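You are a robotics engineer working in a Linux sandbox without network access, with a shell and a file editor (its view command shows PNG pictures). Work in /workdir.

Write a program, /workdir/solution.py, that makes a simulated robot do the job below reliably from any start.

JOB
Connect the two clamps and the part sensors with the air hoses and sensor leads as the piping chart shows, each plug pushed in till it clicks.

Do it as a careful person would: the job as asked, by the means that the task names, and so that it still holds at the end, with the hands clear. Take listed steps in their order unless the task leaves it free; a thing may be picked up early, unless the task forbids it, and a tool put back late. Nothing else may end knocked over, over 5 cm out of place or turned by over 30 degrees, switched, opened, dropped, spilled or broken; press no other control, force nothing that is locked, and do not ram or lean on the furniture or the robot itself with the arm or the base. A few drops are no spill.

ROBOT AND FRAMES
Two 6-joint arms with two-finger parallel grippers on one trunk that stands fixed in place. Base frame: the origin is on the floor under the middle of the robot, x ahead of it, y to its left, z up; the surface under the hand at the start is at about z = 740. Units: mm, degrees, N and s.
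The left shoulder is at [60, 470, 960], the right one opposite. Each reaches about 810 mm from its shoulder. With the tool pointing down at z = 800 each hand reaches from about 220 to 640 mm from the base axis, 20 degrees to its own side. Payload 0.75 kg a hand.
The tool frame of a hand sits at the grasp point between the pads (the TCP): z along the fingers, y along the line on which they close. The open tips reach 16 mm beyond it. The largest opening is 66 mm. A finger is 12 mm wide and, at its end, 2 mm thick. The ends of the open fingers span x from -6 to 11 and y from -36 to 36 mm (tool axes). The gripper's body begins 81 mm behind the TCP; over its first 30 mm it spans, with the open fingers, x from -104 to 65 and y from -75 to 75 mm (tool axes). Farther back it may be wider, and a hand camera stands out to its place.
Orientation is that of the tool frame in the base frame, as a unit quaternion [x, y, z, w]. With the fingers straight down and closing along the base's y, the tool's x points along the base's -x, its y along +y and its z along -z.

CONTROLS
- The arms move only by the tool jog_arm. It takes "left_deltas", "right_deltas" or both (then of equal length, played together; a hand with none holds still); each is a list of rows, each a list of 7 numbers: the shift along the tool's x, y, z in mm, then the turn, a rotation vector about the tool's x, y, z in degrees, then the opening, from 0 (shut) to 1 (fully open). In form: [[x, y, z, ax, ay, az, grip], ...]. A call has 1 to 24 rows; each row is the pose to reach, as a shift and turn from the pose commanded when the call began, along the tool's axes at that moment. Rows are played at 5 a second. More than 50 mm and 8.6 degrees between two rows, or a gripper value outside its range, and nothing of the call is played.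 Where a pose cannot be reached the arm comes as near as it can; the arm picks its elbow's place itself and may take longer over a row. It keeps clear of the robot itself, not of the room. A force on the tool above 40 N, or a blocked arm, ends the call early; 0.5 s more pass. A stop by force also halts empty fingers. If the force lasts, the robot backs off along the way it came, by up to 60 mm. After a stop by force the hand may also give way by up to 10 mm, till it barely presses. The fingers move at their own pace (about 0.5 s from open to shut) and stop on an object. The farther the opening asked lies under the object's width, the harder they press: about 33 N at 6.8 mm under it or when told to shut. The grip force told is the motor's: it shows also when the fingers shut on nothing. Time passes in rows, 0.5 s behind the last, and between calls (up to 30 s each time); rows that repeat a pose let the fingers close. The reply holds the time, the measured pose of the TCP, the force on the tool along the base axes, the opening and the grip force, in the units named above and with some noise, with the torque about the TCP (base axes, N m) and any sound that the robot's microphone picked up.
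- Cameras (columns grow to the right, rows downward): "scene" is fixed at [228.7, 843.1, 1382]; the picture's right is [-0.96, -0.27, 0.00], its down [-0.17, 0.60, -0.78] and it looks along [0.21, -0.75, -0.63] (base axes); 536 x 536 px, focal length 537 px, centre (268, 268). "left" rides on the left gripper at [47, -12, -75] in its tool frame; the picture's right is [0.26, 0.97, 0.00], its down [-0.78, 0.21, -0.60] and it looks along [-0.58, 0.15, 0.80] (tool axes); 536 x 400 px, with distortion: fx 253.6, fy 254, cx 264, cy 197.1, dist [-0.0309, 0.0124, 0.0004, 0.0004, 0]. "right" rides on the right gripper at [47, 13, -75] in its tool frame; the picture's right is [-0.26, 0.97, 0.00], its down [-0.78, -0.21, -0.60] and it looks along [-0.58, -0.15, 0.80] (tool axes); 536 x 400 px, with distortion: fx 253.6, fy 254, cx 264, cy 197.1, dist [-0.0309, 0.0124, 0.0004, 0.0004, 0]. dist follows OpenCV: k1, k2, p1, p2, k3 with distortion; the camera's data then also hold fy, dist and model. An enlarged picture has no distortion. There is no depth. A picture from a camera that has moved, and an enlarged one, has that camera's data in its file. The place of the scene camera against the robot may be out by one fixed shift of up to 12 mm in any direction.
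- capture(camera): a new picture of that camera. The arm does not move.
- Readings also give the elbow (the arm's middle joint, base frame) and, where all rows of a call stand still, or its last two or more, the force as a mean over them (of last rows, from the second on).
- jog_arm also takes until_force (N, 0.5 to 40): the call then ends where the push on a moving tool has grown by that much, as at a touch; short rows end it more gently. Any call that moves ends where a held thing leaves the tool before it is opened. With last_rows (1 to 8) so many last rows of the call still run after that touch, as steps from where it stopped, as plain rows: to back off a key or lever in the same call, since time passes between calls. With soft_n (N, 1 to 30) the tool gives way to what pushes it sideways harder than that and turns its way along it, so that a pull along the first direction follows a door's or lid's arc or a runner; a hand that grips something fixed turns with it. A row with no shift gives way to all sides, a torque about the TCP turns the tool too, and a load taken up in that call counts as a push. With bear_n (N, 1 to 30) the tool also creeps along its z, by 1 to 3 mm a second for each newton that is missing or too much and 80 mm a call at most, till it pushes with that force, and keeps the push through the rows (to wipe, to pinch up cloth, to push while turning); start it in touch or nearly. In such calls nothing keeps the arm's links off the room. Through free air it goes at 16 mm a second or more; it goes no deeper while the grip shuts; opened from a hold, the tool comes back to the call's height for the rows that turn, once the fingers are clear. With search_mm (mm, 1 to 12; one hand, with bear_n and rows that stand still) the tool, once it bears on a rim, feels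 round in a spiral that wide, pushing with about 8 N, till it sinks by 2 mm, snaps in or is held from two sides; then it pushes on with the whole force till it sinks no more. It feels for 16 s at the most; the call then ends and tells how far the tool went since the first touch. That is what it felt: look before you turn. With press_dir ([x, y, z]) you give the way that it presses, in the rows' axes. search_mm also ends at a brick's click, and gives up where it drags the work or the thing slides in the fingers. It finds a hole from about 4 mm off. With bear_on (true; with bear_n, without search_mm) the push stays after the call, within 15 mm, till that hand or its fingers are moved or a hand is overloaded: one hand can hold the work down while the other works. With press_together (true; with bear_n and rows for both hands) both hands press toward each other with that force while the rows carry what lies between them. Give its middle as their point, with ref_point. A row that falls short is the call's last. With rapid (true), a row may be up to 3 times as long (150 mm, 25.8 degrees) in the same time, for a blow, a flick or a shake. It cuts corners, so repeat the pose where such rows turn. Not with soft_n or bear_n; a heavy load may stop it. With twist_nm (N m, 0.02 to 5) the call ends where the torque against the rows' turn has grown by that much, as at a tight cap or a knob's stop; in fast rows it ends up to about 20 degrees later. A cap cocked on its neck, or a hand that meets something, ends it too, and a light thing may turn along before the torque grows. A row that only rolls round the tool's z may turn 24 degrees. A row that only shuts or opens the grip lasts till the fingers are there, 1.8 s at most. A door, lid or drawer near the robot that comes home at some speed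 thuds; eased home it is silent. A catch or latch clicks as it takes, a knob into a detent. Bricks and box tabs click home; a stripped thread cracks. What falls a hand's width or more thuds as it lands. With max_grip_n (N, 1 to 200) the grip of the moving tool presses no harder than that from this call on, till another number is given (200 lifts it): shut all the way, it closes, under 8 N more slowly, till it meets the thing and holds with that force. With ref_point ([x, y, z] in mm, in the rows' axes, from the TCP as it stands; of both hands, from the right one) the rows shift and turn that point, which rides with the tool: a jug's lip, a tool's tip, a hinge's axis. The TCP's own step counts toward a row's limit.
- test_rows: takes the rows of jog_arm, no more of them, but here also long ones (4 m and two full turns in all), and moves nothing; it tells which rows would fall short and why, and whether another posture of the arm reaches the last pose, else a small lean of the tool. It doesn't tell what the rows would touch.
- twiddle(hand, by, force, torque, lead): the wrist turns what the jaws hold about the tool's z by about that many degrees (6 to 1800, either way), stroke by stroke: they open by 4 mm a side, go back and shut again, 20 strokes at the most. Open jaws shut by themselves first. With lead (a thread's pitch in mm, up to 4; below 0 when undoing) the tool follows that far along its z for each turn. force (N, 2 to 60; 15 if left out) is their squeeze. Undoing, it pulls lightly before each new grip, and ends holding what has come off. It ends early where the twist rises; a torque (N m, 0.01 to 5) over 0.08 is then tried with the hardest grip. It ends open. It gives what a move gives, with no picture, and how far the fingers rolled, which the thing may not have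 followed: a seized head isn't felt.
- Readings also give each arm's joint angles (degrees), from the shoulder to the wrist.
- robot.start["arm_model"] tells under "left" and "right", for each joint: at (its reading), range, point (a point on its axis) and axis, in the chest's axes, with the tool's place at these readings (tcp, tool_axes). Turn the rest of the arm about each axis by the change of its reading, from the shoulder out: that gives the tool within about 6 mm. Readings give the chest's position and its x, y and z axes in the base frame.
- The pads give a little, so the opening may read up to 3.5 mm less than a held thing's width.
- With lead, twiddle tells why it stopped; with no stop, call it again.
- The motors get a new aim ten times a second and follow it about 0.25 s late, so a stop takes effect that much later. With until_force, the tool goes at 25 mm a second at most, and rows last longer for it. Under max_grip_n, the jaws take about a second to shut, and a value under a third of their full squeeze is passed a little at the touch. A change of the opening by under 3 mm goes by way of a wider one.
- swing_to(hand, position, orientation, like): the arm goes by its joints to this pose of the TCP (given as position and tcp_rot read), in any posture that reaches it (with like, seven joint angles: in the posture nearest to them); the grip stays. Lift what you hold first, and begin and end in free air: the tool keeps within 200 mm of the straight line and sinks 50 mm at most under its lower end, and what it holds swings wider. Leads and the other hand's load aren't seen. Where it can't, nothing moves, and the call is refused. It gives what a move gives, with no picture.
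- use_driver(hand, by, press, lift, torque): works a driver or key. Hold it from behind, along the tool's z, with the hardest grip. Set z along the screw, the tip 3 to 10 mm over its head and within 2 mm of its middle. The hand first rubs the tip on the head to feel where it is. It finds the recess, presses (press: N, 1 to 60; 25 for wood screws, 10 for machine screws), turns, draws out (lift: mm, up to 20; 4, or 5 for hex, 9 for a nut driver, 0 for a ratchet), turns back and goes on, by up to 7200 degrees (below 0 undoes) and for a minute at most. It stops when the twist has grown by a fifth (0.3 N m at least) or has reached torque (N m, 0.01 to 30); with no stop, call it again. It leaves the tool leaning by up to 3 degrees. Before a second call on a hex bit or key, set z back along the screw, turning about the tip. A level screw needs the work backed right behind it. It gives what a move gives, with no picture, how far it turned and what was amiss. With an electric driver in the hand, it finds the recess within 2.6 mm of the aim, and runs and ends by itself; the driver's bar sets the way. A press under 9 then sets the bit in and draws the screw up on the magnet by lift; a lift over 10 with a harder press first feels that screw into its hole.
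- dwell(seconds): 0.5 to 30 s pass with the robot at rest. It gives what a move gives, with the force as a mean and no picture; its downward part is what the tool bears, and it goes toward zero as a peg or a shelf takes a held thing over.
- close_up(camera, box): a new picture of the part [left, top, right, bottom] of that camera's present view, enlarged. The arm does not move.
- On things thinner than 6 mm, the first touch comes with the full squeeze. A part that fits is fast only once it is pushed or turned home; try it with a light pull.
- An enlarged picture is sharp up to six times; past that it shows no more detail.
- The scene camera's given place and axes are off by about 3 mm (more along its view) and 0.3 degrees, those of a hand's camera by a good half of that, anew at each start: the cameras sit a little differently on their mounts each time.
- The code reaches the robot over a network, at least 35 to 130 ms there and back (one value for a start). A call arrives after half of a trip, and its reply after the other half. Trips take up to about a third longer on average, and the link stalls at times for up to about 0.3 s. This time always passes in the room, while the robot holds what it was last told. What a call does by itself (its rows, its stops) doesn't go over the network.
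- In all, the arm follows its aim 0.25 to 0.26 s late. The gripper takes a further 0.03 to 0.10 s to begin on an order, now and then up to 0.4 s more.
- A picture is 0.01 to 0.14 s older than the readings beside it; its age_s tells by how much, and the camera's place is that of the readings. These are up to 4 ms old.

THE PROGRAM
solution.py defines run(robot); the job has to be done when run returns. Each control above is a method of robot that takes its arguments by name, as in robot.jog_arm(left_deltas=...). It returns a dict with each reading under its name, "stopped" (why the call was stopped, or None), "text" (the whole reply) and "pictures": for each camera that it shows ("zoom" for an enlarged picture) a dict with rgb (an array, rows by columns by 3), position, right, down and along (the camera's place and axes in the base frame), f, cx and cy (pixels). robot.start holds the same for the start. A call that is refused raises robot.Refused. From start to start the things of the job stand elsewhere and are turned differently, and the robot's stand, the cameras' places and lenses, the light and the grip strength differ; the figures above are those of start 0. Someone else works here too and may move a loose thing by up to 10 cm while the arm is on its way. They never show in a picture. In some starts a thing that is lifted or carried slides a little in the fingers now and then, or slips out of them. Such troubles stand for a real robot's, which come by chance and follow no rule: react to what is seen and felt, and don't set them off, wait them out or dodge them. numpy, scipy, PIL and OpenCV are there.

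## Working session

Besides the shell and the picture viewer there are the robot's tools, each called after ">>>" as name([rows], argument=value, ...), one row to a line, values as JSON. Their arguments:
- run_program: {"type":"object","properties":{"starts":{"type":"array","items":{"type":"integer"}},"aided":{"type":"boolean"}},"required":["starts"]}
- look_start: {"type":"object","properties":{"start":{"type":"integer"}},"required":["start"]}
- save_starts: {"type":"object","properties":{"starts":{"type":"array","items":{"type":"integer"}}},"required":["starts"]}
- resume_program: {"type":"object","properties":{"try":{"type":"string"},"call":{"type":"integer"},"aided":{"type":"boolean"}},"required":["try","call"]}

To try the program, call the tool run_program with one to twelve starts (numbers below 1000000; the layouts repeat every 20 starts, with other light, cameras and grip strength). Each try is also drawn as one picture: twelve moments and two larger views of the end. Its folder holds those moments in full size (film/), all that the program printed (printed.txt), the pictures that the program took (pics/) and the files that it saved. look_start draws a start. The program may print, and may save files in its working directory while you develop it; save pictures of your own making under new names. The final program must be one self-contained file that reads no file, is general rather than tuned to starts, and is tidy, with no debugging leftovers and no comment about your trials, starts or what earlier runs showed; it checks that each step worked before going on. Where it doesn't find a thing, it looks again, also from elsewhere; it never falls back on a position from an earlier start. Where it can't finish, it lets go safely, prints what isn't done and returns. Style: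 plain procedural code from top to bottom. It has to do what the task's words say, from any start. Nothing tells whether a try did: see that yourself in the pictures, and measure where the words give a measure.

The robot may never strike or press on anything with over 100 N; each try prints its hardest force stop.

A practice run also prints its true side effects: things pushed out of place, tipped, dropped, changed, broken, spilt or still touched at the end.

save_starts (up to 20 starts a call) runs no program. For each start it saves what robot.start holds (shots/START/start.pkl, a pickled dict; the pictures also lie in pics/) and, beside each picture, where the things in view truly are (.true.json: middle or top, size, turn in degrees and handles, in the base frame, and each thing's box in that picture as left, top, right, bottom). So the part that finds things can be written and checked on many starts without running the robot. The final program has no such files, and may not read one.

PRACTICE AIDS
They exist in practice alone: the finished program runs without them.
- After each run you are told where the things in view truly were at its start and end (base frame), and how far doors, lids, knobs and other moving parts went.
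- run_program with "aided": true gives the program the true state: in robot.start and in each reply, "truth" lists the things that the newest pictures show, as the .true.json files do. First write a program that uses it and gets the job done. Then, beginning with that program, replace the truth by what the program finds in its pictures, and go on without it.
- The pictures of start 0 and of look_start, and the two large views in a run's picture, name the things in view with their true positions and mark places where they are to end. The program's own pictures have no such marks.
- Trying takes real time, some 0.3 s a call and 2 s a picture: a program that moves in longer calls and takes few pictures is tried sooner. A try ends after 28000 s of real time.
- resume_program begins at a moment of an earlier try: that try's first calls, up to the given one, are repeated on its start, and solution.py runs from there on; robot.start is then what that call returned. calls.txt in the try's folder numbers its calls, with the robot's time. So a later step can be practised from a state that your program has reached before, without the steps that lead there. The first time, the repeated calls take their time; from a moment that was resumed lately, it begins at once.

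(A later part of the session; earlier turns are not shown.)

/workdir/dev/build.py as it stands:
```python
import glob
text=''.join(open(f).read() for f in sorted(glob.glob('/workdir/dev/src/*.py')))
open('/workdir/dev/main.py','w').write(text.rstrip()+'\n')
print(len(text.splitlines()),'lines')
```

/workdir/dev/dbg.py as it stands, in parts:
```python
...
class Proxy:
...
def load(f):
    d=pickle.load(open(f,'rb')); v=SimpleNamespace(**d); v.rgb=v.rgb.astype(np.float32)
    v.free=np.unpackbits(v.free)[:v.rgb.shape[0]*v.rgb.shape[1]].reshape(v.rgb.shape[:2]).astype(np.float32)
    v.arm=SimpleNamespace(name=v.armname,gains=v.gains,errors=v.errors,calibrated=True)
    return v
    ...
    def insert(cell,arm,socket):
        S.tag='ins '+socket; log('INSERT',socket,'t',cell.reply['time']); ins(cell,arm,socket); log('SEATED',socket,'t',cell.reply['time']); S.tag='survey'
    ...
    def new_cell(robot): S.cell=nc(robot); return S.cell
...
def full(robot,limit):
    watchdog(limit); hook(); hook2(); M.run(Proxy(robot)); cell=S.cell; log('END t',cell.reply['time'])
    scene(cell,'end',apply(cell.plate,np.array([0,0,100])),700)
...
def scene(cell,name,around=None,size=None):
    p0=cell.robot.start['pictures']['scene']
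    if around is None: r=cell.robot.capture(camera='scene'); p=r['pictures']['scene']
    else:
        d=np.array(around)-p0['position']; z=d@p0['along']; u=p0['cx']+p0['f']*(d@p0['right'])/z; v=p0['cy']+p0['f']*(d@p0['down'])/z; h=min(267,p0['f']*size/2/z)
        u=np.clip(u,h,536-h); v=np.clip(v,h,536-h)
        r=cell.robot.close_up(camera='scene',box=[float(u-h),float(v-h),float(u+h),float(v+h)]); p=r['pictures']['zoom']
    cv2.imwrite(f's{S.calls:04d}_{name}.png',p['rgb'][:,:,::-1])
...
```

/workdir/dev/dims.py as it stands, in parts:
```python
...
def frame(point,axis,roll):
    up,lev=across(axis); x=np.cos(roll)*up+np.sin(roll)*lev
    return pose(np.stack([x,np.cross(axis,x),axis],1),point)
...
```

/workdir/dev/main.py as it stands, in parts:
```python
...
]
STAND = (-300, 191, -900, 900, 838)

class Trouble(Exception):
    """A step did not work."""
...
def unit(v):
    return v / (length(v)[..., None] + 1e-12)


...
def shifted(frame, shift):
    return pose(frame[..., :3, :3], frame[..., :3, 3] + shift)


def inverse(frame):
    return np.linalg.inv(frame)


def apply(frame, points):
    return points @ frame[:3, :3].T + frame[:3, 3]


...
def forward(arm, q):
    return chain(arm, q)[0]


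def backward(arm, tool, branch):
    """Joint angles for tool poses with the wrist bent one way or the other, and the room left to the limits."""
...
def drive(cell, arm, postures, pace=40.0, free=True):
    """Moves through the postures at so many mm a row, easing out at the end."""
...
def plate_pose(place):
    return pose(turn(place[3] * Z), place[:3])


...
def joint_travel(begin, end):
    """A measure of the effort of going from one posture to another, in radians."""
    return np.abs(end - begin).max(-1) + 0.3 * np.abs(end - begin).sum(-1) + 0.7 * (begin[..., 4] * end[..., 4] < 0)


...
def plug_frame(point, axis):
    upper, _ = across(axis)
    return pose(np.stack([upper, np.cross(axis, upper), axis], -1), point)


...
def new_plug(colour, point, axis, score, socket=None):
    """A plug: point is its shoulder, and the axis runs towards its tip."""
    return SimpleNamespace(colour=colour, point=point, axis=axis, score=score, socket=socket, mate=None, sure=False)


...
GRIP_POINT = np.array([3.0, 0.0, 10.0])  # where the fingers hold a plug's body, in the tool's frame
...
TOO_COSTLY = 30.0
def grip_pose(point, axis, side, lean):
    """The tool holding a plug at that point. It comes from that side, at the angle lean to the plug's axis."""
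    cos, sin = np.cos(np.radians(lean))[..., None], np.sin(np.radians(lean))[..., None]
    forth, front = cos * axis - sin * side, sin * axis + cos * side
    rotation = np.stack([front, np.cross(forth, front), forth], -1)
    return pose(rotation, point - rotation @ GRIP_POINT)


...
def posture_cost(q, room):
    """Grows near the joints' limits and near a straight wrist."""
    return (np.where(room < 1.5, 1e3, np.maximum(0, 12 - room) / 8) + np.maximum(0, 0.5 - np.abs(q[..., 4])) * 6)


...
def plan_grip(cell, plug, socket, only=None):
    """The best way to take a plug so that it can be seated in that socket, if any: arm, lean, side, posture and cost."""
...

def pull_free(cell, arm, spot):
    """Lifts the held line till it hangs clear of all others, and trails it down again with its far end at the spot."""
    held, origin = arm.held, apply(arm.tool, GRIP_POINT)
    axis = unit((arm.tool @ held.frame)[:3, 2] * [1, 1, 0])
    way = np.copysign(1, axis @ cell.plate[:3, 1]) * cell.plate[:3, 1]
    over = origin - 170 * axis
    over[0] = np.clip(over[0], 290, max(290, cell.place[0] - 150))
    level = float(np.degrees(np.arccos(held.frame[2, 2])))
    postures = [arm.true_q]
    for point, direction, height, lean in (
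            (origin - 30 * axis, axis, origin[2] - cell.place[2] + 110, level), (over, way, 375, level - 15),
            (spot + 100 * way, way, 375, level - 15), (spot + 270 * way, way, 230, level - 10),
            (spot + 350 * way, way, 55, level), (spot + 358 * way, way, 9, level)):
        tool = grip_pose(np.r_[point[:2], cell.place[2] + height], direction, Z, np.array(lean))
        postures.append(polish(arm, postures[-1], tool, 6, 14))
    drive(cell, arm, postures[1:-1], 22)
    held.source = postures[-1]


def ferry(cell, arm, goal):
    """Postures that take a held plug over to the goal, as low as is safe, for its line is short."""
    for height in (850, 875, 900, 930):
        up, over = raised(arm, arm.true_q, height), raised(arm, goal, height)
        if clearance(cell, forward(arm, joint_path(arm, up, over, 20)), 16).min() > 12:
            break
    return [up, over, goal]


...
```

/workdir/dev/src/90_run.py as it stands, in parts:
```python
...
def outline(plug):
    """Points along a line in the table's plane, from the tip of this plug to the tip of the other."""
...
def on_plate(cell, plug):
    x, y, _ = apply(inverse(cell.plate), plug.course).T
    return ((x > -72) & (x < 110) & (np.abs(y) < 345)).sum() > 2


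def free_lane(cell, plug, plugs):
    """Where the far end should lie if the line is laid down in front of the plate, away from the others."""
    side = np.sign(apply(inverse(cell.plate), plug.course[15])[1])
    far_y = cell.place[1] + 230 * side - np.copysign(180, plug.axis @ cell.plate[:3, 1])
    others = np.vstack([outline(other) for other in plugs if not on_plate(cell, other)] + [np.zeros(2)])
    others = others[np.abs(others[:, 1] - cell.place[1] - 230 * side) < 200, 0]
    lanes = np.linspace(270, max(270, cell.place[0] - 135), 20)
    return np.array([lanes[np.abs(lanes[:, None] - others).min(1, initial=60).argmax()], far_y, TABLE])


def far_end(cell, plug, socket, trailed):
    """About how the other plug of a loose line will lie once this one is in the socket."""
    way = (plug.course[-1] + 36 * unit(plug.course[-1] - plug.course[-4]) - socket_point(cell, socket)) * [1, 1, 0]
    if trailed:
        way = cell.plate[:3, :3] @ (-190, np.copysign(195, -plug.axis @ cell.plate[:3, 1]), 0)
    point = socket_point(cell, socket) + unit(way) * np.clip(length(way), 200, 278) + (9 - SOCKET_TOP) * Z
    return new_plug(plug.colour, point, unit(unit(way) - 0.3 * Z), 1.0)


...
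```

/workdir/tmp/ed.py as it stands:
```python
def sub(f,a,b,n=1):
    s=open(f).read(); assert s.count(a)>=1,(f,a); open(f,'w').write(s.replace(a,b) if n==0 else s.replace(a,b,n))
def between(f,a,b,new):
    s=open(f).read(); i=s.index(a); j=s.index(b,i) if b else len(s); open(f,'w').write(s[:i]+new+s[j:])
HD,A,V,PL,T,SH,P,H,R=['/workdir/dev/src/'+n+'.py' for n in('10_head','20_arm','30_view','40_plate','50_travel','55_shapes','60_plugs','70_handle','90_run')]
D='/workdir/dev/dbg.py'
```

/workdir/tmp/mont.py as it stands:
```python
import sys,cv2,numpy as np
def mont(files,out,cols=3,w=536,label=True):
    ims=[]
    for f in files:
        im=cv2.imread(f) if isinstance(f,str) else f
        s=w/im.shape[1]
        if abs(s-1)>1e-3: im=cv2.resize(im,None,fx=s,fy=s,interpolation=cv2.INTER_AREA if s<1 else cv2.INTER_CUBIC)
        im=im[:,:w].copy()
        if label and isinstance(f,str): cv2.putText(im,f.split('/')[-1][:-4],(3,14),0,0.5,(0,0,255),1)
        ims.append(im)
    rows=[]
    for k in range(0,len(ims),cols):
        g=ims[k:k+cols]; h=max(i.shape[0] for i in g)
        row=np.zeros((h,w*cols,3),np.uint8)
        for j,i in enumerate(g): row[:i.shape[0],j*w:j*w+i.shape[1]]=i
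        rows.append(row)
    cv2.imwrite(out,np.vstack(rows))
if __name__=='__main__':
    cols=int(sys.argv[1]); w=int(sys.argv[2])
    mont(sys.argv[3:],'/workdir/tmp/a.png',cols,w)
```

```bash
cd /workdir && grep -nE "PULL|TROUBLE|TAKE|SEATED|END" runs/023_start0/log.txt | cut -c1-220; grep -A9 "PULL" runs/023_start0/log.txt | grep -E "PULL|drive|swing" | cut -c1-260; echo; grep -A9 "PULL" runs/023_start14/log.txt | grep -E "PULL|drive|swing" | cut -c1-260; grep -A9 "PULL" runs/023_start2/log.txt | grep -E "PULL|drive|swing" | cut -c1-260; ls runs/023_start0/*.png
```

```text
51:[c33 v13 80s] TAKE left PART [-138, 483, 10] [-0.04, 1.0, 0.0] cost 1.9 left 56.0 [0.0, -0.0, 1.0] t 67.2
59:[c41 v15 99s] PULL [-150, -33, 9]
62:[c46 v15 121s] TROUBLE Trouble('the left arm did not get to its place')
95:[c59 v18 161s] TAKE left PART [-170, 102, 8] [-0.25, -0.97, -0.0] cost 2.1 left 56.0 [-0.1, 0.02, 0.99] t 112.8
117:[c80 v22 217s] SEATED left PART t 150.8
130:[c88 v24 233s] TAKE B [-123, 391, 11] [-0.53, 0.75, -0.41] cost 1.8 left 56.0 [-0.23, 0.33, 0.91] t 164.6
151:[c107 v28 281s] SEATED B t 193.6
176:[c115 v31 304s] TAKE left ARM [-118, 6, 10] [0.01, -1.0, 0.02] cost 2.1 left 56.0 [0.0, 0.02, 1.0] t 208.1
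199:[c136 v35 356s] SEATED left ARM t 240.7
210:[c144 v37 370s] TAKE A [-101, 476, 9] [-0.87, 0.44, -0.22] cost 2.0 left 56.0 [-0.2, 0.1, 0.98] t 252.0
231:[c163 v41 421s] SEATED A t 278.5
234:[c166 v41 428s] END t 286.6
[c41 v15 99s] PULL [-150, -33, 9]
[c42 v15 104s]   drive left [371.0, 428.0, 904.0] len 114 err [-1.4, 0.3, 0.7] dq [-0.03, -0.37, 0.33, -0.05, -0.07, -0.04] q [-25.0, 10.0, 115.0, 29.0, 76.0, 46.0] F [1.3, 0.4, -5.0]
[c44 v15 113s]   drive left [360.0, 285.0, 1116.0] len 256 err [0.0, 0.2, -1.3] dq [-0.03, 0.04, 0.33, 0.09, -0.12, 0.02] q [-48.0, 17.0, 69.0, 39.0, 126.0, 57.0] F [-5.5, 6.7, -3.6]
[c48 v15 124s]   swing left [-63.0, 55.0, 20.0, 80.0, 124.0, 96.0] dq [-0.1, 1.4, 1.6, -0.7, -0.2, -0.8]
[c50 v15 137s]   drive left [368.0, 458.0, 785.0] len 461 err [1.6, 0.8, 0.4] dq [0.21, -0.01, -0.16, 0.14, -0.07, 0.03] q [-21.0, 26.0, 122.0, 37.0, 55.0, 36.0] F [1.0, 0.1, 2.3]
[c51 v15 140s]   drive left [368.0, 458.0, 760.0] len 25 err [0.5, 0.2, -0.7] dq [0.13, 0.2, -0.23, -0.18, 0.05, 0.26] q [-21.0, 30.0, 122.0, 39.0, 52.0, 33.0] F [-4.1, 2.0, 2.8]
[c53 v15 143s]   drive left [373.0, 433.0, 797.0] len 45 err [0.2, -0.6, -0.6] dq [0.04, 0.24, -0.33, -0.37, 0.22, 0.15] q [-24.0, 25.0, 119.0, 33.0, 60.0, 36.0] F [-0.7, 1.6, -3.6]
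[c54 v15 146s]   drive left [269.0, 236.0, 1000.0] len 302 err [0.6, 0.7, 1.0] dq [0.19, -0.2, -0.01, -0.06, -0.01, 0.15] q [-60.0, 13.0, 93.0, 19.0, 107.0, 31.0] F [-3.5, 6.4, -2.2]

[c100 v28 254s] PULL [-230, 460, 9]
[c101 v28 260s]   drive left [386.0, 41.0, 904.0] len 114 err [-1.0, 1.8, -3.3] dq [0.07, 0.17, 0.24, 0.04, 0.2, -0.07] q [-47.0, 26.0, 89.0, -23.0, 45.0, -132.0] F [4.0, -5.2, -3.4]
[c103 v28 272s]   drive left [367.0, 182.0, 1121.0] len 261 err [-1.9, 0.5, 3.7] dq [-0.11, -0.34, -0.36, 0.25, 0.48, -0.12] q [-26.0, -3.0, 92.0, -40.0, 74.0, -110.0] F [-0.4, 0.0, -4.0]
[c105 v28 277s]   drive left [337.0, 317.0, 1121.0] len 138 err [1.1, 0.9, -0.7] dq [0.22, 0.16, -0.01, -0.05, -0.03, 0.74] q [-3.0, -15.0, 105.0, -43.0, 88.0, -92.0] F [4.6, -1.0, 0.6]
[c107 v28 285s]   drive left [336.0, 147.0, 977.0] len 224 err [1.7, 0.7, -0.4] dq [0.25, 0.22, -0.23, 0.05, 0.21, -0.51] q [-36.0, 2.0, 113.0, -41.0, 50.0, -103.0] F [-3.8, 3.8, -0.4]
[c109 v28 293s]   drive left [335.0, 66.0, 803.0] len 192 err [-1.3, -0.2, -0.5] dq [-0.18, -0.12, 0.45, -0.56, -0.61, 0.09] q [-49.0, 30.0, 105.0, -40.0, 29.0, -106.0] F [-3.1, 4.4, 2.0]
[c112 v28 309s]   drive left [519.0, 211.0, 839.0] len 238 err [1.0, -3.0, 1.7] dq [-0.1, -0.01, -0.31, 0.3, -0.18, -0.09] q [-45.0, 35.0, 107.0, 99.0, 47.0, -137.0] F [-4.9, 3.5, 2.1]
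[c41 v15 97s] PULL [-295, 53, -1]
[c42 v15 102s]   drive left [468.0, 461.0, 912.0] len 113 err [-1.0, 2.0, -0.5] dq [0.26, -0.14, 0.32, -0.0, -0.18, 0.55] q [-14.0, 19.0, 98.0, 28.0, 72.0, 66.0] F [-0.5, 0.7, -4.0]
[c44 v15 110s]   drive left [415.0, 319.0, 1121.0] len 259 err [-0.6, -0.2, -0.3] dq [-0.03, 0.0, 0.05, -0.11, 0.11, -0.55] q [-39.0, 20.0, 61.0, 38.0, 123.0, 65.0] F [-6.1, 5.8, -4.5]
[c46 v15 116s]   drive left [291.0, 174.0, 1105.0] len 191 err [-0.7, -0.6, -0.6] dq [-0.03, 0.11, -0.08, -0.24, 0.09, -0.13] q [-63.0, 21.0, 59.0, 25.0, 126.0, 39.0] F [-3.4, 7.8, -3.4]
[c48 v15 124s]   drive left [268.0, 366.0, 977.0] len 232 err [0.4, -1.1, 0.1] dq [-0.05, 0.05, -0.17, -0.1, -0.06, -0.05] q [-47.0, -4.0, 120.0, 24.0, 94.0, 38.0] F [3.9, -4.1, -0.6]
[c50 v15 131s]   drive left [267.0, 447.0, 803.0] len 192 err [1.0, -0.9, 0.1] dq [-0.23, 0.16, -0.22, 0.1, 0.15, 0.16] q [-29.0, 8.0, 145.0, 34.0, 46.0, 33.0] F [0.6, -0.9, 2.6]
[c52 v15 136s]   drive left [267.0, 455.0, 763.0] len 41 err [0.9, 0.2, 1.0] dq [0.1, -0.31, 0.05, 0.17, -0.01, 0.12] q [-27.0, 17.0, 146.0, 42.0, 38.0, 25.0] F [0.8, -1.3, 3.2]
[c54 v15 141s]   drive left [267.0, 435.0, 804.0] len 45 err [-0.5, 0.7, -0.7] dq [0.1, 0.26, -0.04, -0.02, 0.08, 0.21] q [-31.0, 9.0, 144.0, 32.0, 48.0, 32.0] F [-0.5, 1.5, -4.5]
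[c55 v15 143s]   drive left [308.0, 282.0, 1000.0] len 253 err [0.8, 3.2, 1.2] dq [0.31, -0.47, 0.43, 0.31, -0.15, 0.08] q [-51.0, 10.0, 97.0, 24.0, 103.0, 38.0] F [-3.6, 6.1, -1.8]
[c69 v20 179s] PULL [-150, 357, 9]
[c70 v20 184s]   drive left [458.0, 120.0, 907.0] len 114 err [0.8, 1.1, 0.2] dq [0.1, -0.07, 0.03, 0.18, -0.03, -0.02] q [-33.0, 28.0, 85.0, -29.0, 53.0, -111.0] F [-0.5, -0.7, -3.9]
[c72 v20 193s]   drive left [415.0, 262.0, 1121.0] len 260 err [-0.1, -0.8, 1.0] dq [-0.24, -0.13, -0.13, 0.3, -0.18, -0.43] q [-12.0, 0.0, 89.0, -42.0, 82.0, -100.0] F [0.2, -0.1, -3.1]
[c74 v20 198s]   drive left [413.0, 319.0, 1121.0] len 58 err [-0.4, -0.1, -0.0] dq [0.02, 0.03, -0.0, -0.08, 0.14, 0.11] q [-2.0, -2.0, 91.0, -43.0, 89.0, -92.0] F [5.5, -1.9, 1.9]
[c76 v20 205s]   drive left [414.0, 148.0, 976.0] len 223 err [2.7, -0.1, -0.3] dq [0.26, 0.51, -0.61, -0.19, 0.36, 0.19] q [-29.0, 13.0, 98.0, -41.0, 56.0, -100.0] F [-5.3, 3.6, -1.1]
[c78 v20 214s]   drive left [415.0, 67.0, 803.0] len 191 err [0.7, 1.7, -0.1] dq [0.17, -0.19, 0.46, -0.33, -0.42, 0.25] q [-41.0, 38.0, 90.0, -36.0, 38.0, -106.0] F [-4.5, 4.2, 2.9]
[c81 v20 230s]   drive left [595.0, 215.0, 838.0] len 235 err [-1.6, -1.3, -0.4] dq [-0.11, -0.2, 0.32, 0.05, -0.35, 0.15] q [-38.0, 42.0, 92.0, 95.0, 41.0, -124.0] F [-5.1, 4.6, 3.0]
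runs/023_start0/film.png
runs/023_start0/s0034_take.png
runs/023_start0/s0043_pull0.png
runs/023_start0/s0045_pull1.png
runs/023_start0/s0047_trouble.png
runs/023_start0/s0060_take.png
runs/023_start0/s0089_take.png
runs/023_start0/s0116_take.png
runs/023_start0/s0145_take.png
runs/023_start0/s0167_end.png
```

```bash
cd /workdir && cat > tmp/e1.py <<'EOF'
exec(open('/workdir/tmp/ed.py').read())
between(H,'def pull_free','def ferry','''def hanging(arm, before, point, direction, lean, leeway):
    """A posture that holds a plug about at the point, in that direction and with that lean.

    Where the arm needs it, the plug is up to so many degrees more upright; its line then arches farther and hangs less.
    """
    extra, short = np.mgrid[0:leeway + 1:5.0, 0:121:30].reshape(2, -1)
    points = point + (1.7 * extra - short)[:, None] * direction - 1.5 * extra[:, None] * Z * (leeway > 30)
    q, room = map(np.concatenate, zip(*[backward(arm, grip_pose(points, direction, Z, lean + extra), way) for way in (1, -1)]))
    cost = 3 * posture_cost(q, room) + np.tile(extra / 25 + short / 30, 2) + joint_travel(before, q)
    if cost.min() > TOO_COSTLY:
        raise Trouble("the line cannot be laid out from this hold")
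    return q[cost.argmin()]


def pull_free(cell, arm, spot):
    """Lifts the held line till it hangs clear of all others, and trails it down again with its far end at the spot."""
    held, to_plate = arm.held, inverse(cell.plate)
    origin, axis = apply(to_plate @ arm.tool, GRIP_POINT), unit((to_plate @ arm.tool @ held.frame)[:3, 2] * [1, 1, 0])
    way, spot = np.copysign(1, axis[1]) * Y, apply(to_plate, spot)
    over = np.clip(origin - 170 * axis, (LANES[0], -900, 0), (LANES[-1] - 15, 900, 0))
    level = np.degrees(np.arccos(held.frame[2, 2]))
    postures = [arm.true_q]
    for point, height, direction, lean, leeway in (
            (origin - 30 * axis, origin[2] + 110, axis, level, 30), (over, 375, way, level - 15, 80),
            (spot + 100 * way, 375, way, level - 15, 80), (spot + 270 * way, 230, way, level - 10, 60),
            (spot + 350 * way, 55, way, level, 30), (spot + 358 * way, 9, way, level, 0)):
        point = apply(cell.plate, np.r_[point[:2], height])
        postures.append(hanging(arm, postures[-1], point, cell.plate[:3, :3] @ direction, lean, leeway))
    drive(cell, arm, postures[1:-1], 22)
    held.source = postures[-1]


''')
sub(HD,'STAND = (-300','LANES = np.arange(-240, -134, 5)  # depths between the table\'s edge and the plate at which a line may be laid\nSTAND = (-300')
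between(R,'def free_lane','def far_end','''def free_lane(cell, plug, plugs):
    """Where the far end should lie if the line is laid down in front of the plate, away from the others."""
    side = np.sign(apply(inverse(cell.plate), plug.course[15])[1])
    others = np.vstack([outline(other) for other in plugs if not on_plate(cell, other)] + [np.zeros(2)])
    x, y, _ = apply(inverse(cell.plate), np.c_[others, np.zeros(len(others))]).T
    lane = LANES[np.abs(LANES[:, None] - x[np.abs(y - 230 * side) < 200]).min(1, initial=60).argmax()]
    return apply(cell.plate, np.array([lane, 230 * side - np.copysign(180, plug.axis @ cell.plate[:3, 1]), 9]))


''')
EOF
python3 tmp/e1.py && python3 dev/build.py && grep -n "215\|> 200" dev/src/*.py; python3 - <<'EOF'
import json,glob,numpy as np
for s in range(20):
    f=glob.glob(f'/workdir/shots/{s}/pics/*scene.true.json')[0]; t=json.load(open(f)); t=t['things'] if isinstance(t,dict) else t
    print(s,[(x['name'][:12],x.get('centre') or x.get('top'),x.get('size'),x.get('yaw')) for x in t if any(k in x['name'] for k in('table','bench','plate'))][:3])
EOF
```

```text
1659 lines
dev/src/50_travel.py:98:    tools = pose(turns[:, None], places[places[:, 0] > 200]).reshape(-1, 4, 4)
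dev/src/90_run.py:9:    return points[points[:, 0] > 215], Y
dev/src/90_run.py:18:    return points[points[..., 0] > 200], (np.cos(slopes) * spokes + np.sin(slopes) * Z)[points[..., 0] > 200]
0 []
1 []
2 []
3 []
4 []
5 []
6 []
7 []
8 []
9 []
10 []
11 []
12 []
13 []
14 []
15 []
16 []
17 []
18 []
19 []
```

```bash
cd /workdir && cat > solution.py <<'EOF'
import sys; sys.path.insert(0,'/workdir/dev')
from dbg import *
def run(robot): full(robot,3000)
EOF
timeout 500 python3 tmp/t2.py 0 | tail -5; grep -E "PULL|TROUBLE|SEATED" tmp/dry/log.txt | cut -c1-200 | head -20; grep -A2 PULL tmp/dry/log.txt | cut -c1-250 | head
```

```text
left PART to B: the plug does not show in the fingers
Not plugged in: 1, 2, 3, 4, A, D, left SHUT, left OPEN, left ARM, right SHUT, right OPEN, right ARM
rows 1012
[c42 v15 4s] PULL [-150, 357, 9]
[c57 v17 4s] SEATED left PART t 0.0
[c71 v21 6s] TROUBLE Trouble('the plug does not show in the fingers')
[c100 v27 7s] SEATED B t 0.0
[c118 v32 10s] PULL [-150, -357, 9]
[c132 v34 11s] SEATED right PART t 0.0
[c157 v40 12s] SEATED C t 0.0
[c42 v15 4s] PULL [-150, 357, 9]
[c44 v15 4s]   reply jog_arm None | heard snap []
[c44 v15 4s]   drive left [358.0, 20.0, 802.0] len 45 err [0.3, 0.5, -7.4] dq [-0.01, 0.98, -0.34, 0.1, -0.21, -0.12] q [-48.0, 38.0, 94.0, -47.0, 31.0, -100.0] F [-0.4, -0.1, 0.5]
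--
[c118 v32 10s] PULL [-150, -357, 9]
[c119 v32 10s]   reply jog_arm None | heard snap []
[c120 v32 10s]   reply jog_arm None | heard snap []
```

```bash
cd /workdir && cat > tmp/t9.py <<'EOF'
import sys,os; sys.path.insert(0,'/workdir/dev'); os.chdir('/workdir/tmp/dry')
from dbg import *
st=pickle.load(open('/workdir/shots/0/start.pkl','rb'))
cell=M.new_cell(SimpleNamespace(start=st))
def drive(cell,arm,ps,pace):
    for q in ps:
        t=forward(arm,q); f=t@arm.held.frame
        print('    ',apply(inverse(cell.plate),apply(t,GRIP_POINT)).round(),'tilt',round(np.degrees(np.arcsin(-f[2,2]))),np.degrees(q).round())
M.drive=drive
for place in ([508,2,740,-0.02],[560,-160,740,0.1]):
  cell.place=np.array(place); cell.plate=plate_pose(cell.place)
  for y,d,spot in ((483,1,(-150,-33)),(100,-1,(-230,357)),(100,-1,(-150,213)),(-480,-1,(-230,38)),(-100,1,(-150,-213))):
    p=new_plug('yellow',apply(cell.plate,np.array([-140,y,9])),cell.plate[:3,1]*d,1)
    g=plan_grip(cell,p,None); arm=g.arm; arm.true_q=backward(arm,shifted(g.tool,40*Z),np.sign(g.q[4]))[0]; arm.tool=forward(arm,arm.true_q)
    arm.held=SimpleNamespace(frame=inverse(g.tool)@plug_frame(p.point,p.axis))
    print(place,y,d,spot,arm.name,np.degrees(arm.true_q).round())
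    try: M.pull_free(cell,arm,apply(cell.plate,np.r_[spot,9]))
    except Trouble as t: print(t)
EOF
timeout 100 python3 tmp/t9.py
```

```text
[508, 2, 740, -0.02] 483 1 (-150, -33) left [-21.  23. 124.  41.  54.  40.]
     [-140.  436.  159.] tilt 0 [-25.   9. 117.  32.  72.  51.]
     [-150.  322.  352.] tilt 0 [-41.   8.  79.  28. 114.  57.]
     [-150.  135.  315.] tilt 25 [-51.  24.  56.   6. 107.  42.]
     [-150.  237.  230.] tilt -10 [-51.  28.  78.  28. 109.  41.]
     [-150.  317.   55.] tilt 0 [-42.  30. 108.  27.  68.  33.]
[508, 2, 740, -0.02] 100 -1 (-230, 357) left [-36.  29. 112. -59.  32. -76.]
     [-140.  147.  159.] tilt 0 [-32.  13. 112. -43.  45. -93.]
     [-150.  287.  375.] tilt -15 [ -3. -10. 103. -49.  86. -89.]
     [-230.  257.  375.] tilt -15 [-12. -24. 116. -49.  81. -96.]
     [-230.   87.  230.] tilt -10 [ -46.   -1.  119.  -51.   40. -100.]
     [-230.  -10.   55.] tilt 10 [ -60.   33.   97.  -24.   31. -131.]
[508, 2, 740, -0.02] 100 -1 (-150, 213) left [-36.  29. 112. -59.  32. -76.]
     [-140.  147.  159.] tilt 0 [-32.  13. 112. -43.  45. -93.]
     [-150.  287.  375.] tilt -15 [ -3. -10. 103. -49.  86. -89.]
     [-150.  113.  375.] tilt -15 [ -32.   -0.   92.  -45.   66. -110.]
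     [-150.  -57.  230.] tilt -10 [ -51.   27.   78.  -39.   45. -119.]
     [-150. -137.   55.] tilt 0 [ -58.   58.   53.  -26.   43. -132.]
[508, 2, 740, -0.02] -480 -1 (-230, 38) right [ 24.  22. 125. -38.  55. -36.]
     [-140. -433.  159.] tilt 0 [ 28.   8. 118. -30.  74. -47.]
     [-150. -327.  345.] tilt 5 [ 41.   5.  82. -23. 111. -53.]
     [-230. -121.  322.] tilt 20 [ 62.  22.  59.  -7. 112. -29.]
     [-230. -232.  230.] tilt -10 [ 61.  21.  88. -20. 110. -28.]
     [-230. -312.   55.] tilt 0 [ 53.  24. 119. -21.  66. -22.]
[508, 2, 740, -0.02] -100 1 (-150, -213) right [ 38.  29. 112.  60.  30.  78.]
     [-140. -147.  159.] tilt 0 [ 35.  12. 113.  42.  42.  97.]
     [-150. -287.  375.] tilt -15 [  6. -13. 106.  49.  83.  92.]
     [-150. -113.  375.] tilt -15 [ 35.  -1.  93.  44.  62. 114.]
     [-150.   57.  230.] tilt -10 [ 52.  28.  76.  37.  44. 124.]
     [-150.  107.   55.] tilt 0 [ 57.  53.  61.  28.  39. 131.]
[560, -160, 740, 0.1] 483 1 (-150, -33) left [-43.  36.  97.  23.  75.  30.]
     [-140.  436.  159.] tilt 0 [-45.  28.  87.  21.  93.  35.]
     [-150.  364.  315.] tilt 25 [-45.  19.  64.   6. 104.  40.]
     [-150.  186.  270.] tilt 55 [-50.  31.  55. -12.  77.  35.]
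     [-150.  288.  185.] tilt 20 [-52.  37.  60.   8.  95.  33.]
     [-150.  317.   55.] tilt 0 [-54.  55.  57.  17.  97.  28.]
[560, -160, 740, 0.1] 100 -1 (-230, 357) left [ -50.   50.   69.  -32.   36. -124.]
     [-140.  147.  159.] tilt 0 [ -49.   35.   74.  -27.   45. -129.]
     [-150.  287.  375.] tilt -15 [ -33.    1.   90.  -42.   61. -117.]
     [-230.  257.  375.] tilt -15 [ -46.   -5.   98.  -37.   51. -128.]
     [-230.   87.  230.] tilt -10 [ -59.   29.   76.  -29.   38. -138.]
     [-230.   37.   55.] tilt 0 [ -63.   56.   57.  -20.   37. -146.]
[560, -160, 740, 0.1] 100 -1 (-150, 213) left [ -50.   50.   69.  -32.   36. -124.]
the line cannot be laid out from this hold
[560, -160, 740, 0.1] -480 -1 (-230, 38) right [ -7.  30. 109. 129. -45. 116.]
     [-140. -433.  159.] tilt 0 [ -2.  16. 107. 140. -59. 104.]
     [-150. -336.  338.] tilt 10 [  7.   4.  84. 156. -93.  91.]
     [-230. -121.  322.] tilt 20 [ 38.  -1.  90. 168. -98. 122.]
     [-230. -232.  230.] tilt -10 [ 36.   4. 113. 143. -89. 130.]
     [-230. -312.   55.] tilt 0 [ 18.  19. 131. 134. -49. 139.]
[560, -160, 740, 0.1] -100 1 (-150, -213) right [  9.  29. 111.  48.  49.  58.]
     [-140. -147.  159.] tilt 0 [  5.  15. 108.  38.  64.  69.]
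     [-150. -287.  375.] tilt -15 [-21.  12.  76.  46. 111.  73.]
     [-150. -113.  375.] tilt -15 [ 4.  4. 87. 49. 91. 88.]
     [-150.   57.  230.] tilt -10 [30. 15. 97. 49. 58. 90.]
     [-150.  137.   55.] tilt 0 [42. 39. 90. 46. 39. 93.]
```

```bash
cd /workdir && python3 - <<'EOF'
exec(open('/workdir/tmp/ed.py').read())
sub(H,'0:121:30]','0:271:30]')
EOF
python3 dev/build.py; timeout 100 python3 tmp/t9.py | sed -n 43,48p
```

```text
1659 lines
[560, -160, 740, 0.1] 100 -1 (-150, 213) left [ -50.   50.   69.  -32.   36. -124.]
     [-140.  147.  159.] tilt 0 [ -49.   35.   74.  -27.   45. -129.]
     [-150.  287.  375.] tilt -15 [ -33.    1.   90.  -42.   61. -117.]
     [-150.  113.  375.] tilt -15 [ -49.   29.   49.  -30.   61. -140.]
     [-150.   63.  230.] tilt -10 [ -53.   43.   52.  -28.   50. -137.]
     [-150.   73.   55.] tilt 0 [ -54.   56.   55.  -26.   41. -134.]
```

>>> run_program(starts=[0,2,3,8,11,13,14,17], aided=true)

```text
start 0: the program ran to its end; ended at 948 s after 594 calls; force stops 0; side effects: none; picture: runs/024_start0/film.png
truly, at the start (base frame, mm): blue air hose middle [259.0, 287.0, 744.0]; blue hose plug middle [262.0, 462.0, 748.0], turned -80.0 degrees; blue hose plug middle [256.0, 112.0, 748.0], turned -119.0 degrees; black air hose middle [296.0, 238.0, 744.0]; black hose plug middle [302.0, 413.0, 748.0], turned -129.0 degrees; black hose plug middle [290.0, 63.0, 748.0], turned -74.0 degrees; yellow sensor lead middle [387.0, 290.0, 744.0]; yellow sensor plug middle [372.0, 469.0, 748.0], turned -180.0 degrees; yellow sensor plug middle [407.0, 113.0, 748.0], turned -17.0 degrees; yellow sensor lead middle [403.0, 198.0, 744.0]; yellow sensor plug middle [411.0, 377.0, 748.0], turned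 -109.0 degrees; yellow sensor plug middle [393.0, 20.0, 748.0], turned -88.0 degrees; blue air hose middle [249.0, -128.0, 744.0]; blue hose plug middle [233.0, 46.0, 748.0], turned -75.0 degrees; blue hose plug middle [265.0, -302.0, 748.0], turned -110.0 degrees; black air hose middle [279.0, -212.0, 744.0]
truly, at the end (base frame, mm): blue air hose middle [479.0, 106.0, 894.0]; blue hose plug middle [472.0, 157.0, 802.0], turned 17.0 degrees; blue hose plug middle [472.0, 54.0, 801.0], turned 138.0 degrees; black air hose middle [470.0, 118.0, 885.0]; black hose plug middle [472.0, 18.0, 801.0], turned 106.0 degrees; black hose plug middle [472.0, 209.0, 802.0], turned 176.0 degrees; yellow sensor lead middle [563.0, 86.0, 895.0]; yellow sensor plug middle [552.0, 162.0, 804.0], turned -2.0 degrees; yellow sensor plug middle [552.0, 18.0, 803.0], turned 149.0 degrees; yellow sensor lead middle [517.0, 158.0, 880.0]; yellow sensor plug middle [472.0, 265.0, 803.0], turned -26.0 degrees; yellow sensor plug middle [552.0, 54.0, 803.0], turned 143.0 degrees; blue air hose middle [476.0, -86.0, 891.0]; blue hose plug middle [472.0, -18.0, 801.0], turned 125.0 degrees; blue hose plug middle [472.0, -157.0, 801.0], turned 152.0 degrees; black air hose middle [471.0, -132.0, 890.0]
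left ARM to A: the left arm was stopped: stopped in row 7 (left hand): the held thing left the tool; the commanded pose is now the measured one
All eight lines are connected.

start 2: the program ran to its end; ended at 981 s after 586 calls; force stops 0; side effects: none; picture: runs/024_start2/film.png
truly, at the start (base frame, mm): blue air hose middle [313.0, 334.0, 744.0]; blue hose plug middle [319.0, 509.0, 748.0], turned -81.0 degrees; blue hose plug middle [308.0, 159.0, 748.0], turned -120.0 degrees; black air hose middle [507.0, 339.0, 781.0]; black hose plug middle [467.0, 500.0, 750.0], turned -76.0 degrees; black hose plug middle [610.0, 205.0, 798.0], turned -7.0 degrees; yellow sensor lead middle [400.0, 284.0, 744.0]; yellow sensor plug middle [400.0, 463.0, 748.0], turned -106.0 degrees; yellow sensor plug middle [399.0, 105.0, 748.0], turned -73.0 degrees; yellow sensor lead middle [457.0, 257.0, 744.0]; yellow sensor plug middle [462.0, 436.0, 748.0], turned -115.0 degrees; yellow sensor plug middle [455.0, 78.0, 748.0], turned -25.0 degrees; blue air hose middle [290.0, -136.0, 744.0]; blue hose plug middle [299.0, 38.0, 748.0], turned -82.0 degrees; blue hose plug middle [280.0, -311.0, 748.0], turned -121.0 degrees; black air hose middle [342.0, -193.0, 744.0]
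truly, at the end (base frame, mm): blue air hose middle [526.0, 156.0, 894.0]; blue hose plug middle [522.0, 104.0, 801.0], turned 110.0 degrees; blue hose plug middle [522.0, 207.0, 801.0], turned -178.0 degrees; black air hose middle [515.0, 167.0, 884.0]; black hose plug middle [522.0, 68.0, 801.0], turned 92.0 degrees; black hose plug middle [522.0, 259.0, 802.0], turned -177.0 degrees; yellow sensor lead middle [559.0, 213.0, 879.0]; yellow sensor plug middle [602.0, 104.0, 803.0], turned 80.0 degrees; yellow sensor plug middle [522.0, 315.0, 803.0], turned -179.0 degrees; yellow sensor lead middle [607.0, 136.0, 895.0]; yellow sensor plug middle [602.0, 212.0, 803.0], turned -25.0 degrees; yellow sensor plug middle [601.0, 68.0, 803.0], turned 147.0 degrees; blue air hose middle [515.0, -45.0, 890.0]; blue hose plug middle [522.0, -107.0, 802.0], turned -1.0 degrees; blue hose plug middle [522.0, 32.0, 801.0], turned 85.0 degrees; black air hose middle [515.0, -86.0, 889.0]
left PART to B: the left arm was stopped: stopped in row 7 (left hand): the held thing left the tool; the commanded pose is now the measured one
right SHUT to 3: the plug does not show in the fingers
All eight lines are connected.

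start 3: the program ran to its end; ended at 1118 s after 657 calls; force stops 1, the hardest at 40 N; side effects: none; picture: runs/024_start3/film.png
truly, at the start (base frame, mm): blue air hose middle [355.0, 230.0, 744.0]; blue hose plug middle [349.0, 405.0, 748.0], turned -78.0 degrees; blue hose plug middle [361.0, 55.0, 748.0], turned -113.0 degrees; black air hose middle [278.0, 140.0, 744.0]; black hose plug middle [273.0, 315.0, 748.0], turned -125.0 degrees; black hose plug middle [284.0, -35.0, 748.0], turned -70.0 degrees; yellow sensor lead middle [330.0, 108.0, 744.0]; yellow sensor plug middle [329.0, 287.0, 748.0], turned -105.0 degrees; yellow sensor plug middle [332.0, -71.0, 748.0], turned -73.0 degrees; yellow sensor lead middle [396.0, 115.0, 744.0]; yellow sensor plug middle [379.0, 293.0, 748.0], turned -100.0 degrees; yellow sensor plug middle [413.0, -64.0, 748.0], turned -68.0 degrees; blue air hose middle [241.0, -339.0, 744.0]; blue hose plug middle [245.0, -164.0, 748.0], turned -80.0 degrees; blue hose plug middle [238.0, -514.0, 748.0], turned -119.0 degrees; black air hose middle [398.0, -401.0, 746.0]
truly, at the end (base frame, mm): blue air hose middle [476.0, 9.0, 893.0]; blue hose plug middle [472.0, -46.0, 801.0], turned 164.0 degrees; blue hose plug middle [472.0, 57.0, 801.0], turned -178.0 degrees; black air hose middle [465.0, 17.0, 884.0]; black hose plug middle [472.0, -82.0, 801.0], turned 84.0 degrees; black hose plug middle [472.0, 109.0, 802.0], turned -179.0 degrees; yellow sensor lead middle [561.0, -13.0, 894.0]; yellow sensor plug middle [552.0, 62.0, 803.0], turned 11.0 degrees; yellow sensor plug middle [552.0, -82.0, 803.0], turned 117.0 degrees; yellow sensor lead middle [522.0, 58.0, 878.0]; yellow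 sensor plug middle [472.0, 165.0, 803.0], turned -10.0 degrees; blue air hose middle [473.0, -186.0, 891.0]; blue hose plug middle [472.0, -257.0, 801.0], turned 27.0 degrees; blue hose plug middle [472.0, -118.0, 801.0], turned 26.0 degrees; black air hose middle [470.0, -228.0, 890.0]; black hose plug middle [472.0, -310.0, 801.0], turned 77.0 degrees
left SHUT to 1: the plug does not click in
right SHUT to 3: the blue plug does not show where it was seen
right OPEN to 4: the right arm did not get to its place
All eight lines are connected.

start 8: the program ran to its end; ended at 926 s after 537 calls; force stops 0; side effects: none; picture: runs/024_start8/film.png
truly, at the start (base frame, mm): blue air hose middle [243.0, 308.0, 744.0]; blue hose plug middle [240.0, 483.0, 748.0], turned -78.0 degrees; blue hose plug middle [245.0, 133.0, 748.0], turned -117.0 degrees; black air hose middle [294.0, 300.0, 744.0]; black hose plug middle [285.0, 474.0, 748.0], turned -124.0 degrees; black hose plug middle [303.0, 125.0, 748.0], turned -69.0 degrees; yellow sensor lead middle [353.0, 307.0, 744.0]; yellow sensor plug middle [353.0, 486.0, 748.0], turned -106.0 degrees; yellow sensor plug middle [352.0, 128.0, 748.0], turned -73.0 degrees; yellow sensor lead middle [404.0, 284.0, 744.0]; yellow sensor plug middle [396.0, 462.0, 748.0], turned -103.0 degrees; yellow sensor plug middle [413.0, 105.0, 748.0], turned -70.0 degrees; blue air hose middle [237.0, -137.0, 744.0]; blue hose plug middle [235.0, 38.0, 748.0], turned -78.0 degrees; blue hose plug middle [239.0, -312.0, 748.0], turned -117.0 degrees; black air hose middle [290.0, -139.0, 744.0]
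truly, at the end (base frame, mm): blue air hose middle [474.0, 150.0, 893.0]; blue hose plug middle [472.0, 207.0, 801.0], turned 31.0 degrees; blue hose plug middle [472.0, 104.0, 801.0], turned 58.0 degrees; black air hose middle [467.0, 167.0, 883.0]; black hose plug middle [472.0, 68.0, 801.0], turned 128.0 degrees; black hose plug middle [472.0, 260.0, 801.0], turned -179.0 degrees; yellow sensor lead middle [505.0, 214.0, 876.0]; yellow sensor plug middle [552.0, 104.0, 803.0], turned 19.0 degrees; yellow sensor plug middle [472.0, 315.0, 803.0], turned -172.0 degrees; yellow sensor lead middle [536.0, 155.0, 889.0]; yellow sensor plug middle [551.0, 68.0, 803.0], turned 51.0 degrees; yellow sensor plug middle [552.0, 212.0, 803.0], turned -169.0 degrees; blue air hose middle [467.0, -40.0, 891.0]; blue hose plug middle [472.0, -107.0, 801.0], turned 17.0 degrees; blue hose plug middle [472.0, 32.0, 801.0], turned 31.0 degrees; black air hose middle [468.0, -86.0, 890.0]
left PART to B: the plug does not show in the fingers
right PART to C: the plug does not show in the fingers
left SHUT to 1: the blue plug does not show where it was seen
All eight lines are connected.

start 11: the program ran to its end; ended at 888 s after 541 calls; force stops 0; side effects: none; picture: runs/024_start11/film.png
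truly, at the start (base frame, mm): blue air hose middle [302.0, 214.0, 744.0]; blue hose plug middle [311.0, 388.0, 748.0], turned -82.0 degrees; blue hose plug middle [293.0, 39.0, 748.0], turned -121.0 degrees; black air hose middle [343.0, 186.0, 744.0]; black hose plug middle [347.0, 361.0, 748.0], turned -129.0 degrees; black hose plug middle [339.0, 11.0, 748.0], turned -73.0 degrees; yellow sensor lead middle [382.0, 194.0, 744.0]; yellow sensor plug middle [390.0, 373.0, 748.0], turned -108.0 degrees; yellow sensor plug middle [374.0, 16.0, 748.0], turned -76.0 degrees; yellow sensor lead middle [432.0, 209.0, 744.0]; yellow sensor plug middle [430.0, 388.0, 748.0], turned -105.0 degrees; yellow sensor plug middle [435.0, 30.0, 748.0], turned -72.0 degrees; blue air hose middle [298.0, -246.0, 744.0]; blue hose plug middle [290.0, -72.0, 748.0], turned -76.0 degrees; blue hose plug middle [307.0, -421.0, 748.0], turned -115.0 degrees; black air hose middle [354.0, -242.0, 744.0]
truly, at the end (base frame, mm): blue air hose middle [529.0, 56.0, 894.0]; blue hose plug middle [522.0, 4.0, 801.0], turned 111.0 degrees; blue hose plug middle [522.0, 107.0, 801.0], turned 172.0 degrees; black air hose middle [518.0, 62.0, 883.0]; black hose plug middle [522.0, 160.0, 801.0], turned -12.0 degrees; black hose plug middle [522.0, -32.0, 801.0], turned 91.0 degrees; yellow sensor lead middle [556.0, 114.0, 875.0]; yellow sensor plug middle [602.0, 4.0, 803.0], turned 6.0 degrees; yellow sensor plug middle [522.0, 215.0, 803.0], turned -169.0 degrees; yellow sensor lead middle [590.0, 53.0, 890.0]; yellow sensor plug middle [602.0, -33.0, 803.0], turned 39.0 degrees; yellow sensor plug middle [603.0, 112.0, 803.0], turned -153.0 degrees; blue air hose middle [520.0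, -139.0, 891.0]; blue hose plug middle [522.0, -207.0, 801.0], turned 6.0 degrees; black air hose middle [521.0, -182.0, 890.0]; black hose plug middle [522.0, -260.0, 802.0], turned -3.0 degrees
right PART to C: the right arm was stopped: stopped in row 6 (right hand): the held thing left the tool; the commanded pose is now the measured one
All eight lines are connected.

start 13: the program ran to its end; ended at 848 s after 528 calls; force stops 0; side effects: none; picture: runs/024_start13/film.png
truly, at the start (base frame, mm): blue air hose middle [255.0, 187.0, 744.0]; blue hose plug middle [252.0, 362.0, 748.0], turned -78.0 degrees; blue hose plug middle [258.0, 12.0, 748.0], turned -117.0 degrees; black air hose middle [328.0, 245.0, 744.0]; black hose plug middle [360.0, 417.0, 748.0], turned -138.0 degrees; black hose plug middle [296.0, 73.0, 748.0], turned -82.0 degrees; yellow sensor lead middle [416.0, 233.0, 744.0]; yellow sensor plug middle [421.0, 412.0, 748.0], turned -112.0 degrees; yellow sensor plug middle [406.0, 55.0, 748.0], turned -83.0 degrees; yellow sensor lead middle [406.0, 140.0, 746.0]; yellow sensor plug middle [375.0, 316.0, 748.0], turned -59.0 degrees; yellow sensor plug middle [424.0, -38.0, 748.0], turned 136.0 degrees; blue air hose middle [247.0, -259.0, 744.0]; blue hose plug middle [253.0, -84.0, 748.0], turned -81.0 degrees; blue hose plug middle [242.0, -434.0, 748.0], turned -120.0 degrees; black air hose middle [311.0, -335.0, 744.0]
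truly, at the end (base frame, mm): blue air hose middle [464.0, 58.0, 893.0]; blue hose plug middle [472.0, 4.0, 801.0], turned 117.0 degrees; blue hose plug middle [472.0, 107.0, 801.0], turned 156.0 degrees; black air hose middle [479.0, 65.0, 884.0]; black hose plug middle [472.0, -32.0, 801.0], turned 91.0 degrees; black hose plug middle [472.0, 160.0, 801.0], turned 170.0 degrees; yellow sensor lead middle [524.0, 113.0, 876.0]; yellow sensor plug middle [552.0, 4.0, 803.0], turned -23.0 degrees; yellow sensor plug middle [473.0, 215.0, 804.0], turned -145.0 degrees; yellow sensor lead middle [560.0, 33.0, 893.0]; yellow sensor plug middle [552.0, 112.0, 803.0], turned -1.0 degrees; yellow sensor plug middle [552.0, -32.0, 803.0], turned 91.0 degrees; blue air hose middle [468.0, -139.0, 891.0]; blue hose plug middle [472.0, -207.0, 802.0], turned 20.0 degrees; blue hose plug middle [472.0, -68.0, 801.0], turned 43.0 degrees; black air hose middle [469.0, -183.0, 890.0]
All eight lines are connected.

start 14: the program ran to its end; ended at 874 s after 514 calls; force stops 0; side effects: none; picture: runs/024_start14/film.png
truly, at the start (base frame, mm): blue air hose middle [373.0, 241.0, 746.0]; blue hose plug middle [432.0, 405.0, 748.0], turned -17.0 degrees; blue hose plug middle [286.0, 91.0, 748.0], turned 145.0 degrees; black air hose middle [383.0, 255.0, 751.0]; black hose plug middle [412.0, 424.0, 748.0], turned -3.0 degrees; black hose plug middle [301.0, 105.0, 763.0], turned 138.0 degrees; yellow sensor lead middle [356.0, 176.0, 744.0]; yellow sensor plug middle [325.0, 352.0, 748.0], turned -91.0 degrees; yellow sensor plug middle [391.0, 1.0, 748.0], turned -55.0 degrees; yellow sensor lead middle [457.0, 191.0, 744.0]; yellow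 sensor plug middle [474.0, 369.0, 748.0], turned -111.0 degrees; yellow sensor plug middle [439.0, 13.0, 748.0], turned -79.0 degrees; blue air hose middle [310.0, -341.0, 744.0]; blue hose plug middle [311.0, -166.0, 748.0], turned -79.0 degrees; blue hose plug middle [309.0, -516.0, 748.0], turned -118.0 degrees; black air hose middle [336.0, -265.0, 744.0]
truly, at the end (base frame, mm): blue air hose middle [529.0, 54.0, 894.0]; black air hose middle [521.0, 58.0, 884.0]; black hose plug middle [522.0, -32.0, 801.0], turned -88.0 degrees; black hose plug middle [522.0, 160.0, 801.0], turned 8.0 degrees; yellow sensor lead middle [552.0, 112.0, 878.0]; yellow sensor plug middle [602.0, 4.0, 803.0], turned 54.0 degrees; yellow sensor plug middle [522.0, 215.0, 803.0], turned -170.0 degrees; yellow sensor lead middle [591.0, 72.0, 873.0]; yellow sensor plug middle [602.0, -31.0, 803.0], turned 37.0 degrees; yellow sensor plug middle [602.0, 112.0, 803.0], turned 180.0 degrees; blue hose plug middle [522.0, -68.0, 801.0], turned 83.0 degrees; black hose plug middle [522.0, -104.0, 802.0], turned 77.0 degrees; yellow sensor lead middle [569.0, -207.0, 879.0]
All eight lines are connected.

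start 17: the program ran to its end; ended at 850 s after 525 calls; force stops 0; side effects: none; picture: runs/024_start17/film.png
truly, at the start (base frame, mm): blue air hose middle [366.0, 251.0, 746.0]; blue hose plug middle [306.0, 416.0, 748.0], turned 106.0 degrees; blue hose plug middle [420.0, 85.0, 749.0], turned -72.0 degrees; black air hose middle [295.0, 135.0, 744.0]; black hose plug middle [296.0, 310.0, 748.0], turned 52.0 degrees; black hose plug middle [295.0, -40.0, 748.0], turned -80.0 degrees; yellow sensor lead middle [328.0, 140.0, 748.0]; yellow sensor plug middle [290.0, 314.0, 764.0], turned 103.0 degrees; yellow sensor plug middle [349.0, -37.0, 748.0], turned 23.0 degrees; yellow sensor lead middle [395.0, 175.0, 744.0]; yellow sensor plug middle [402.0, 354.0, 748.0], turned -116.0 degrees; yellow sensor plug middle [389.0, -4.0, 748.0], turned 87.0 degrees; blue air hose middle [238.0, -301.0, 744.0]; blue hose plug middle [227.0, -127.0, 748.0], turned -75.0 degrees; blue hose plug middle [248.0, -476.0, 748.0], turned -115.0 degrees; black air hose middle [281.0, -319.0, 744.0]
truly, at the end (base frame, mm): blue air hose middle [479.0, 4.0, 894.0]; blue hose plug middle [472.0, 57.0, 801.0], turned -2.0 degrees; blue hose plug middle [472.0, -46.0, 801.0], turned 92.0 degrees; black air hose middle [473.0, 15.0, 884.0]; black hose plug middle [472.0, -82.0, 801.0], turned 108.0 degrees; black hose plug middle [472.0, 110.0, 801.0], turned 172.0 degrees; yellow sensor lead middle [506.0, 64.0, 876.0]; yellow sensor plug middle [552.0, -46.0, 803.0], turned 39.0 degrees; yellow sensor plug middle [472.0, 165.0, 803.0], turned -171.0 degrees; yellow sensor lead middle [538.0, 23.0, 865.0]; yellow sensor plug middle [551.0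, -82.0, 803.0], turned 60.0 degrees; yellow sensor plug middle [553.0, 62.0, 803.0], turned -178.0 degrees; blue air hose middle [467.0, -191.0, 891.0]; blue hose plug middle [472.0, -257.0, 801.0], turned 16.0 degrees; blue hose plug middle [472.0, -118.0, 801.0], turned 41.0 degrees; black air hose middle [468.0, -235.0, 890.0]
All eight lines are connected.
```

```bash
cd /workdir; cp -r dev/src dev/src_024; ls runs/024_start0 | grep -vE "^v[0-9]|^held|^state|^s[0-9]" ; ls runs/024_start0/film | head -20; python3 - <<'EOF'
import glob,cv2,sys
sys.path.insert(0,'/workdir/tmp')
from mont import mont
ims=[]
for s in (0,2,3,8,11,13,14,17):
    im=cv2.imread(glob.glob(f'/workdir/runs/024_start{s}/s*_end.png')[0]); cv2.putText(im,str(s),(3,20),0,0.8,(0,0,255),2); ims.append(im)
mont(ims,'/workdir/tmp/a.png',4,450)
EOF
for s in 0 2 3 8 11 13 14 17; do echo == $s; grep -E "TROUBLE|END" runs/024_start$s/log.txt | cut -c1-200; done
```

```text
calls.txt
film
film.png
jogs.pkl
log.txt
pics
printed.txt
solution.py
00_0s.png
01_46s.png
02_74s.png
03_116s.png
04_168s.png
05_220s.png
06_308s.png
07_382s.png
08_532s.png
09_738s.png
10_820s.png
11_948s.png
== 0
[c171 v41 433s] TROUBLE Trouble('the left arm was stopped: stopped in row 7 (left hand): the held thing left the tool; the commanded pose is now the measured one')
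[c593 v132 1359s] END t 947.9
== 2
[c63 v20 167s] TROUBLE Trouble('the left arm was stopped: stopped in row 7 (left hand): the held thing left the tool; the commanded pose is now the measured one')
[c400 v92 922s] TROUBLE Trouble('the plug does not show in the fingers')
[c585 v131 1309s] END t 980.9
== 3
[c393 v83 934s] TROUBLE Trouble('the plug does not click in')
[c465 v100 1101s] TROUBLE Trouble('the blue plug does not show where it was seen')
[c617 v138 1498s] TROUBLE Trouble('the right arm did not get to its place')
[c656 v147 1590s] END t 1118.2
== 8
[c40 v15 105s] TROUBLE Trouble('the plug does not show in the fingers')
[c143 v39 373s] TROUBLE Trouble('the plug does not show in the fingers')
[c328 v82 808s] TROUBLE Trouble('the blue plug does not show where it was seen')
[c536 v128 1331s] END t 926.1
== 11
[c143 v36 370s] TROUBLE Trouble('the right arm was stopped: stopped in row 6 (right hand): the held thing left the tool; the commanded pose is now the measured one')
[c540 v124 1299s] END t 887.7
== 13
[c527 v119 1177s] END t 847.6
== 14
[c513 v116 1265s] END t 874.0
== 17
[c524 v117 1197s] END t 849.6
```

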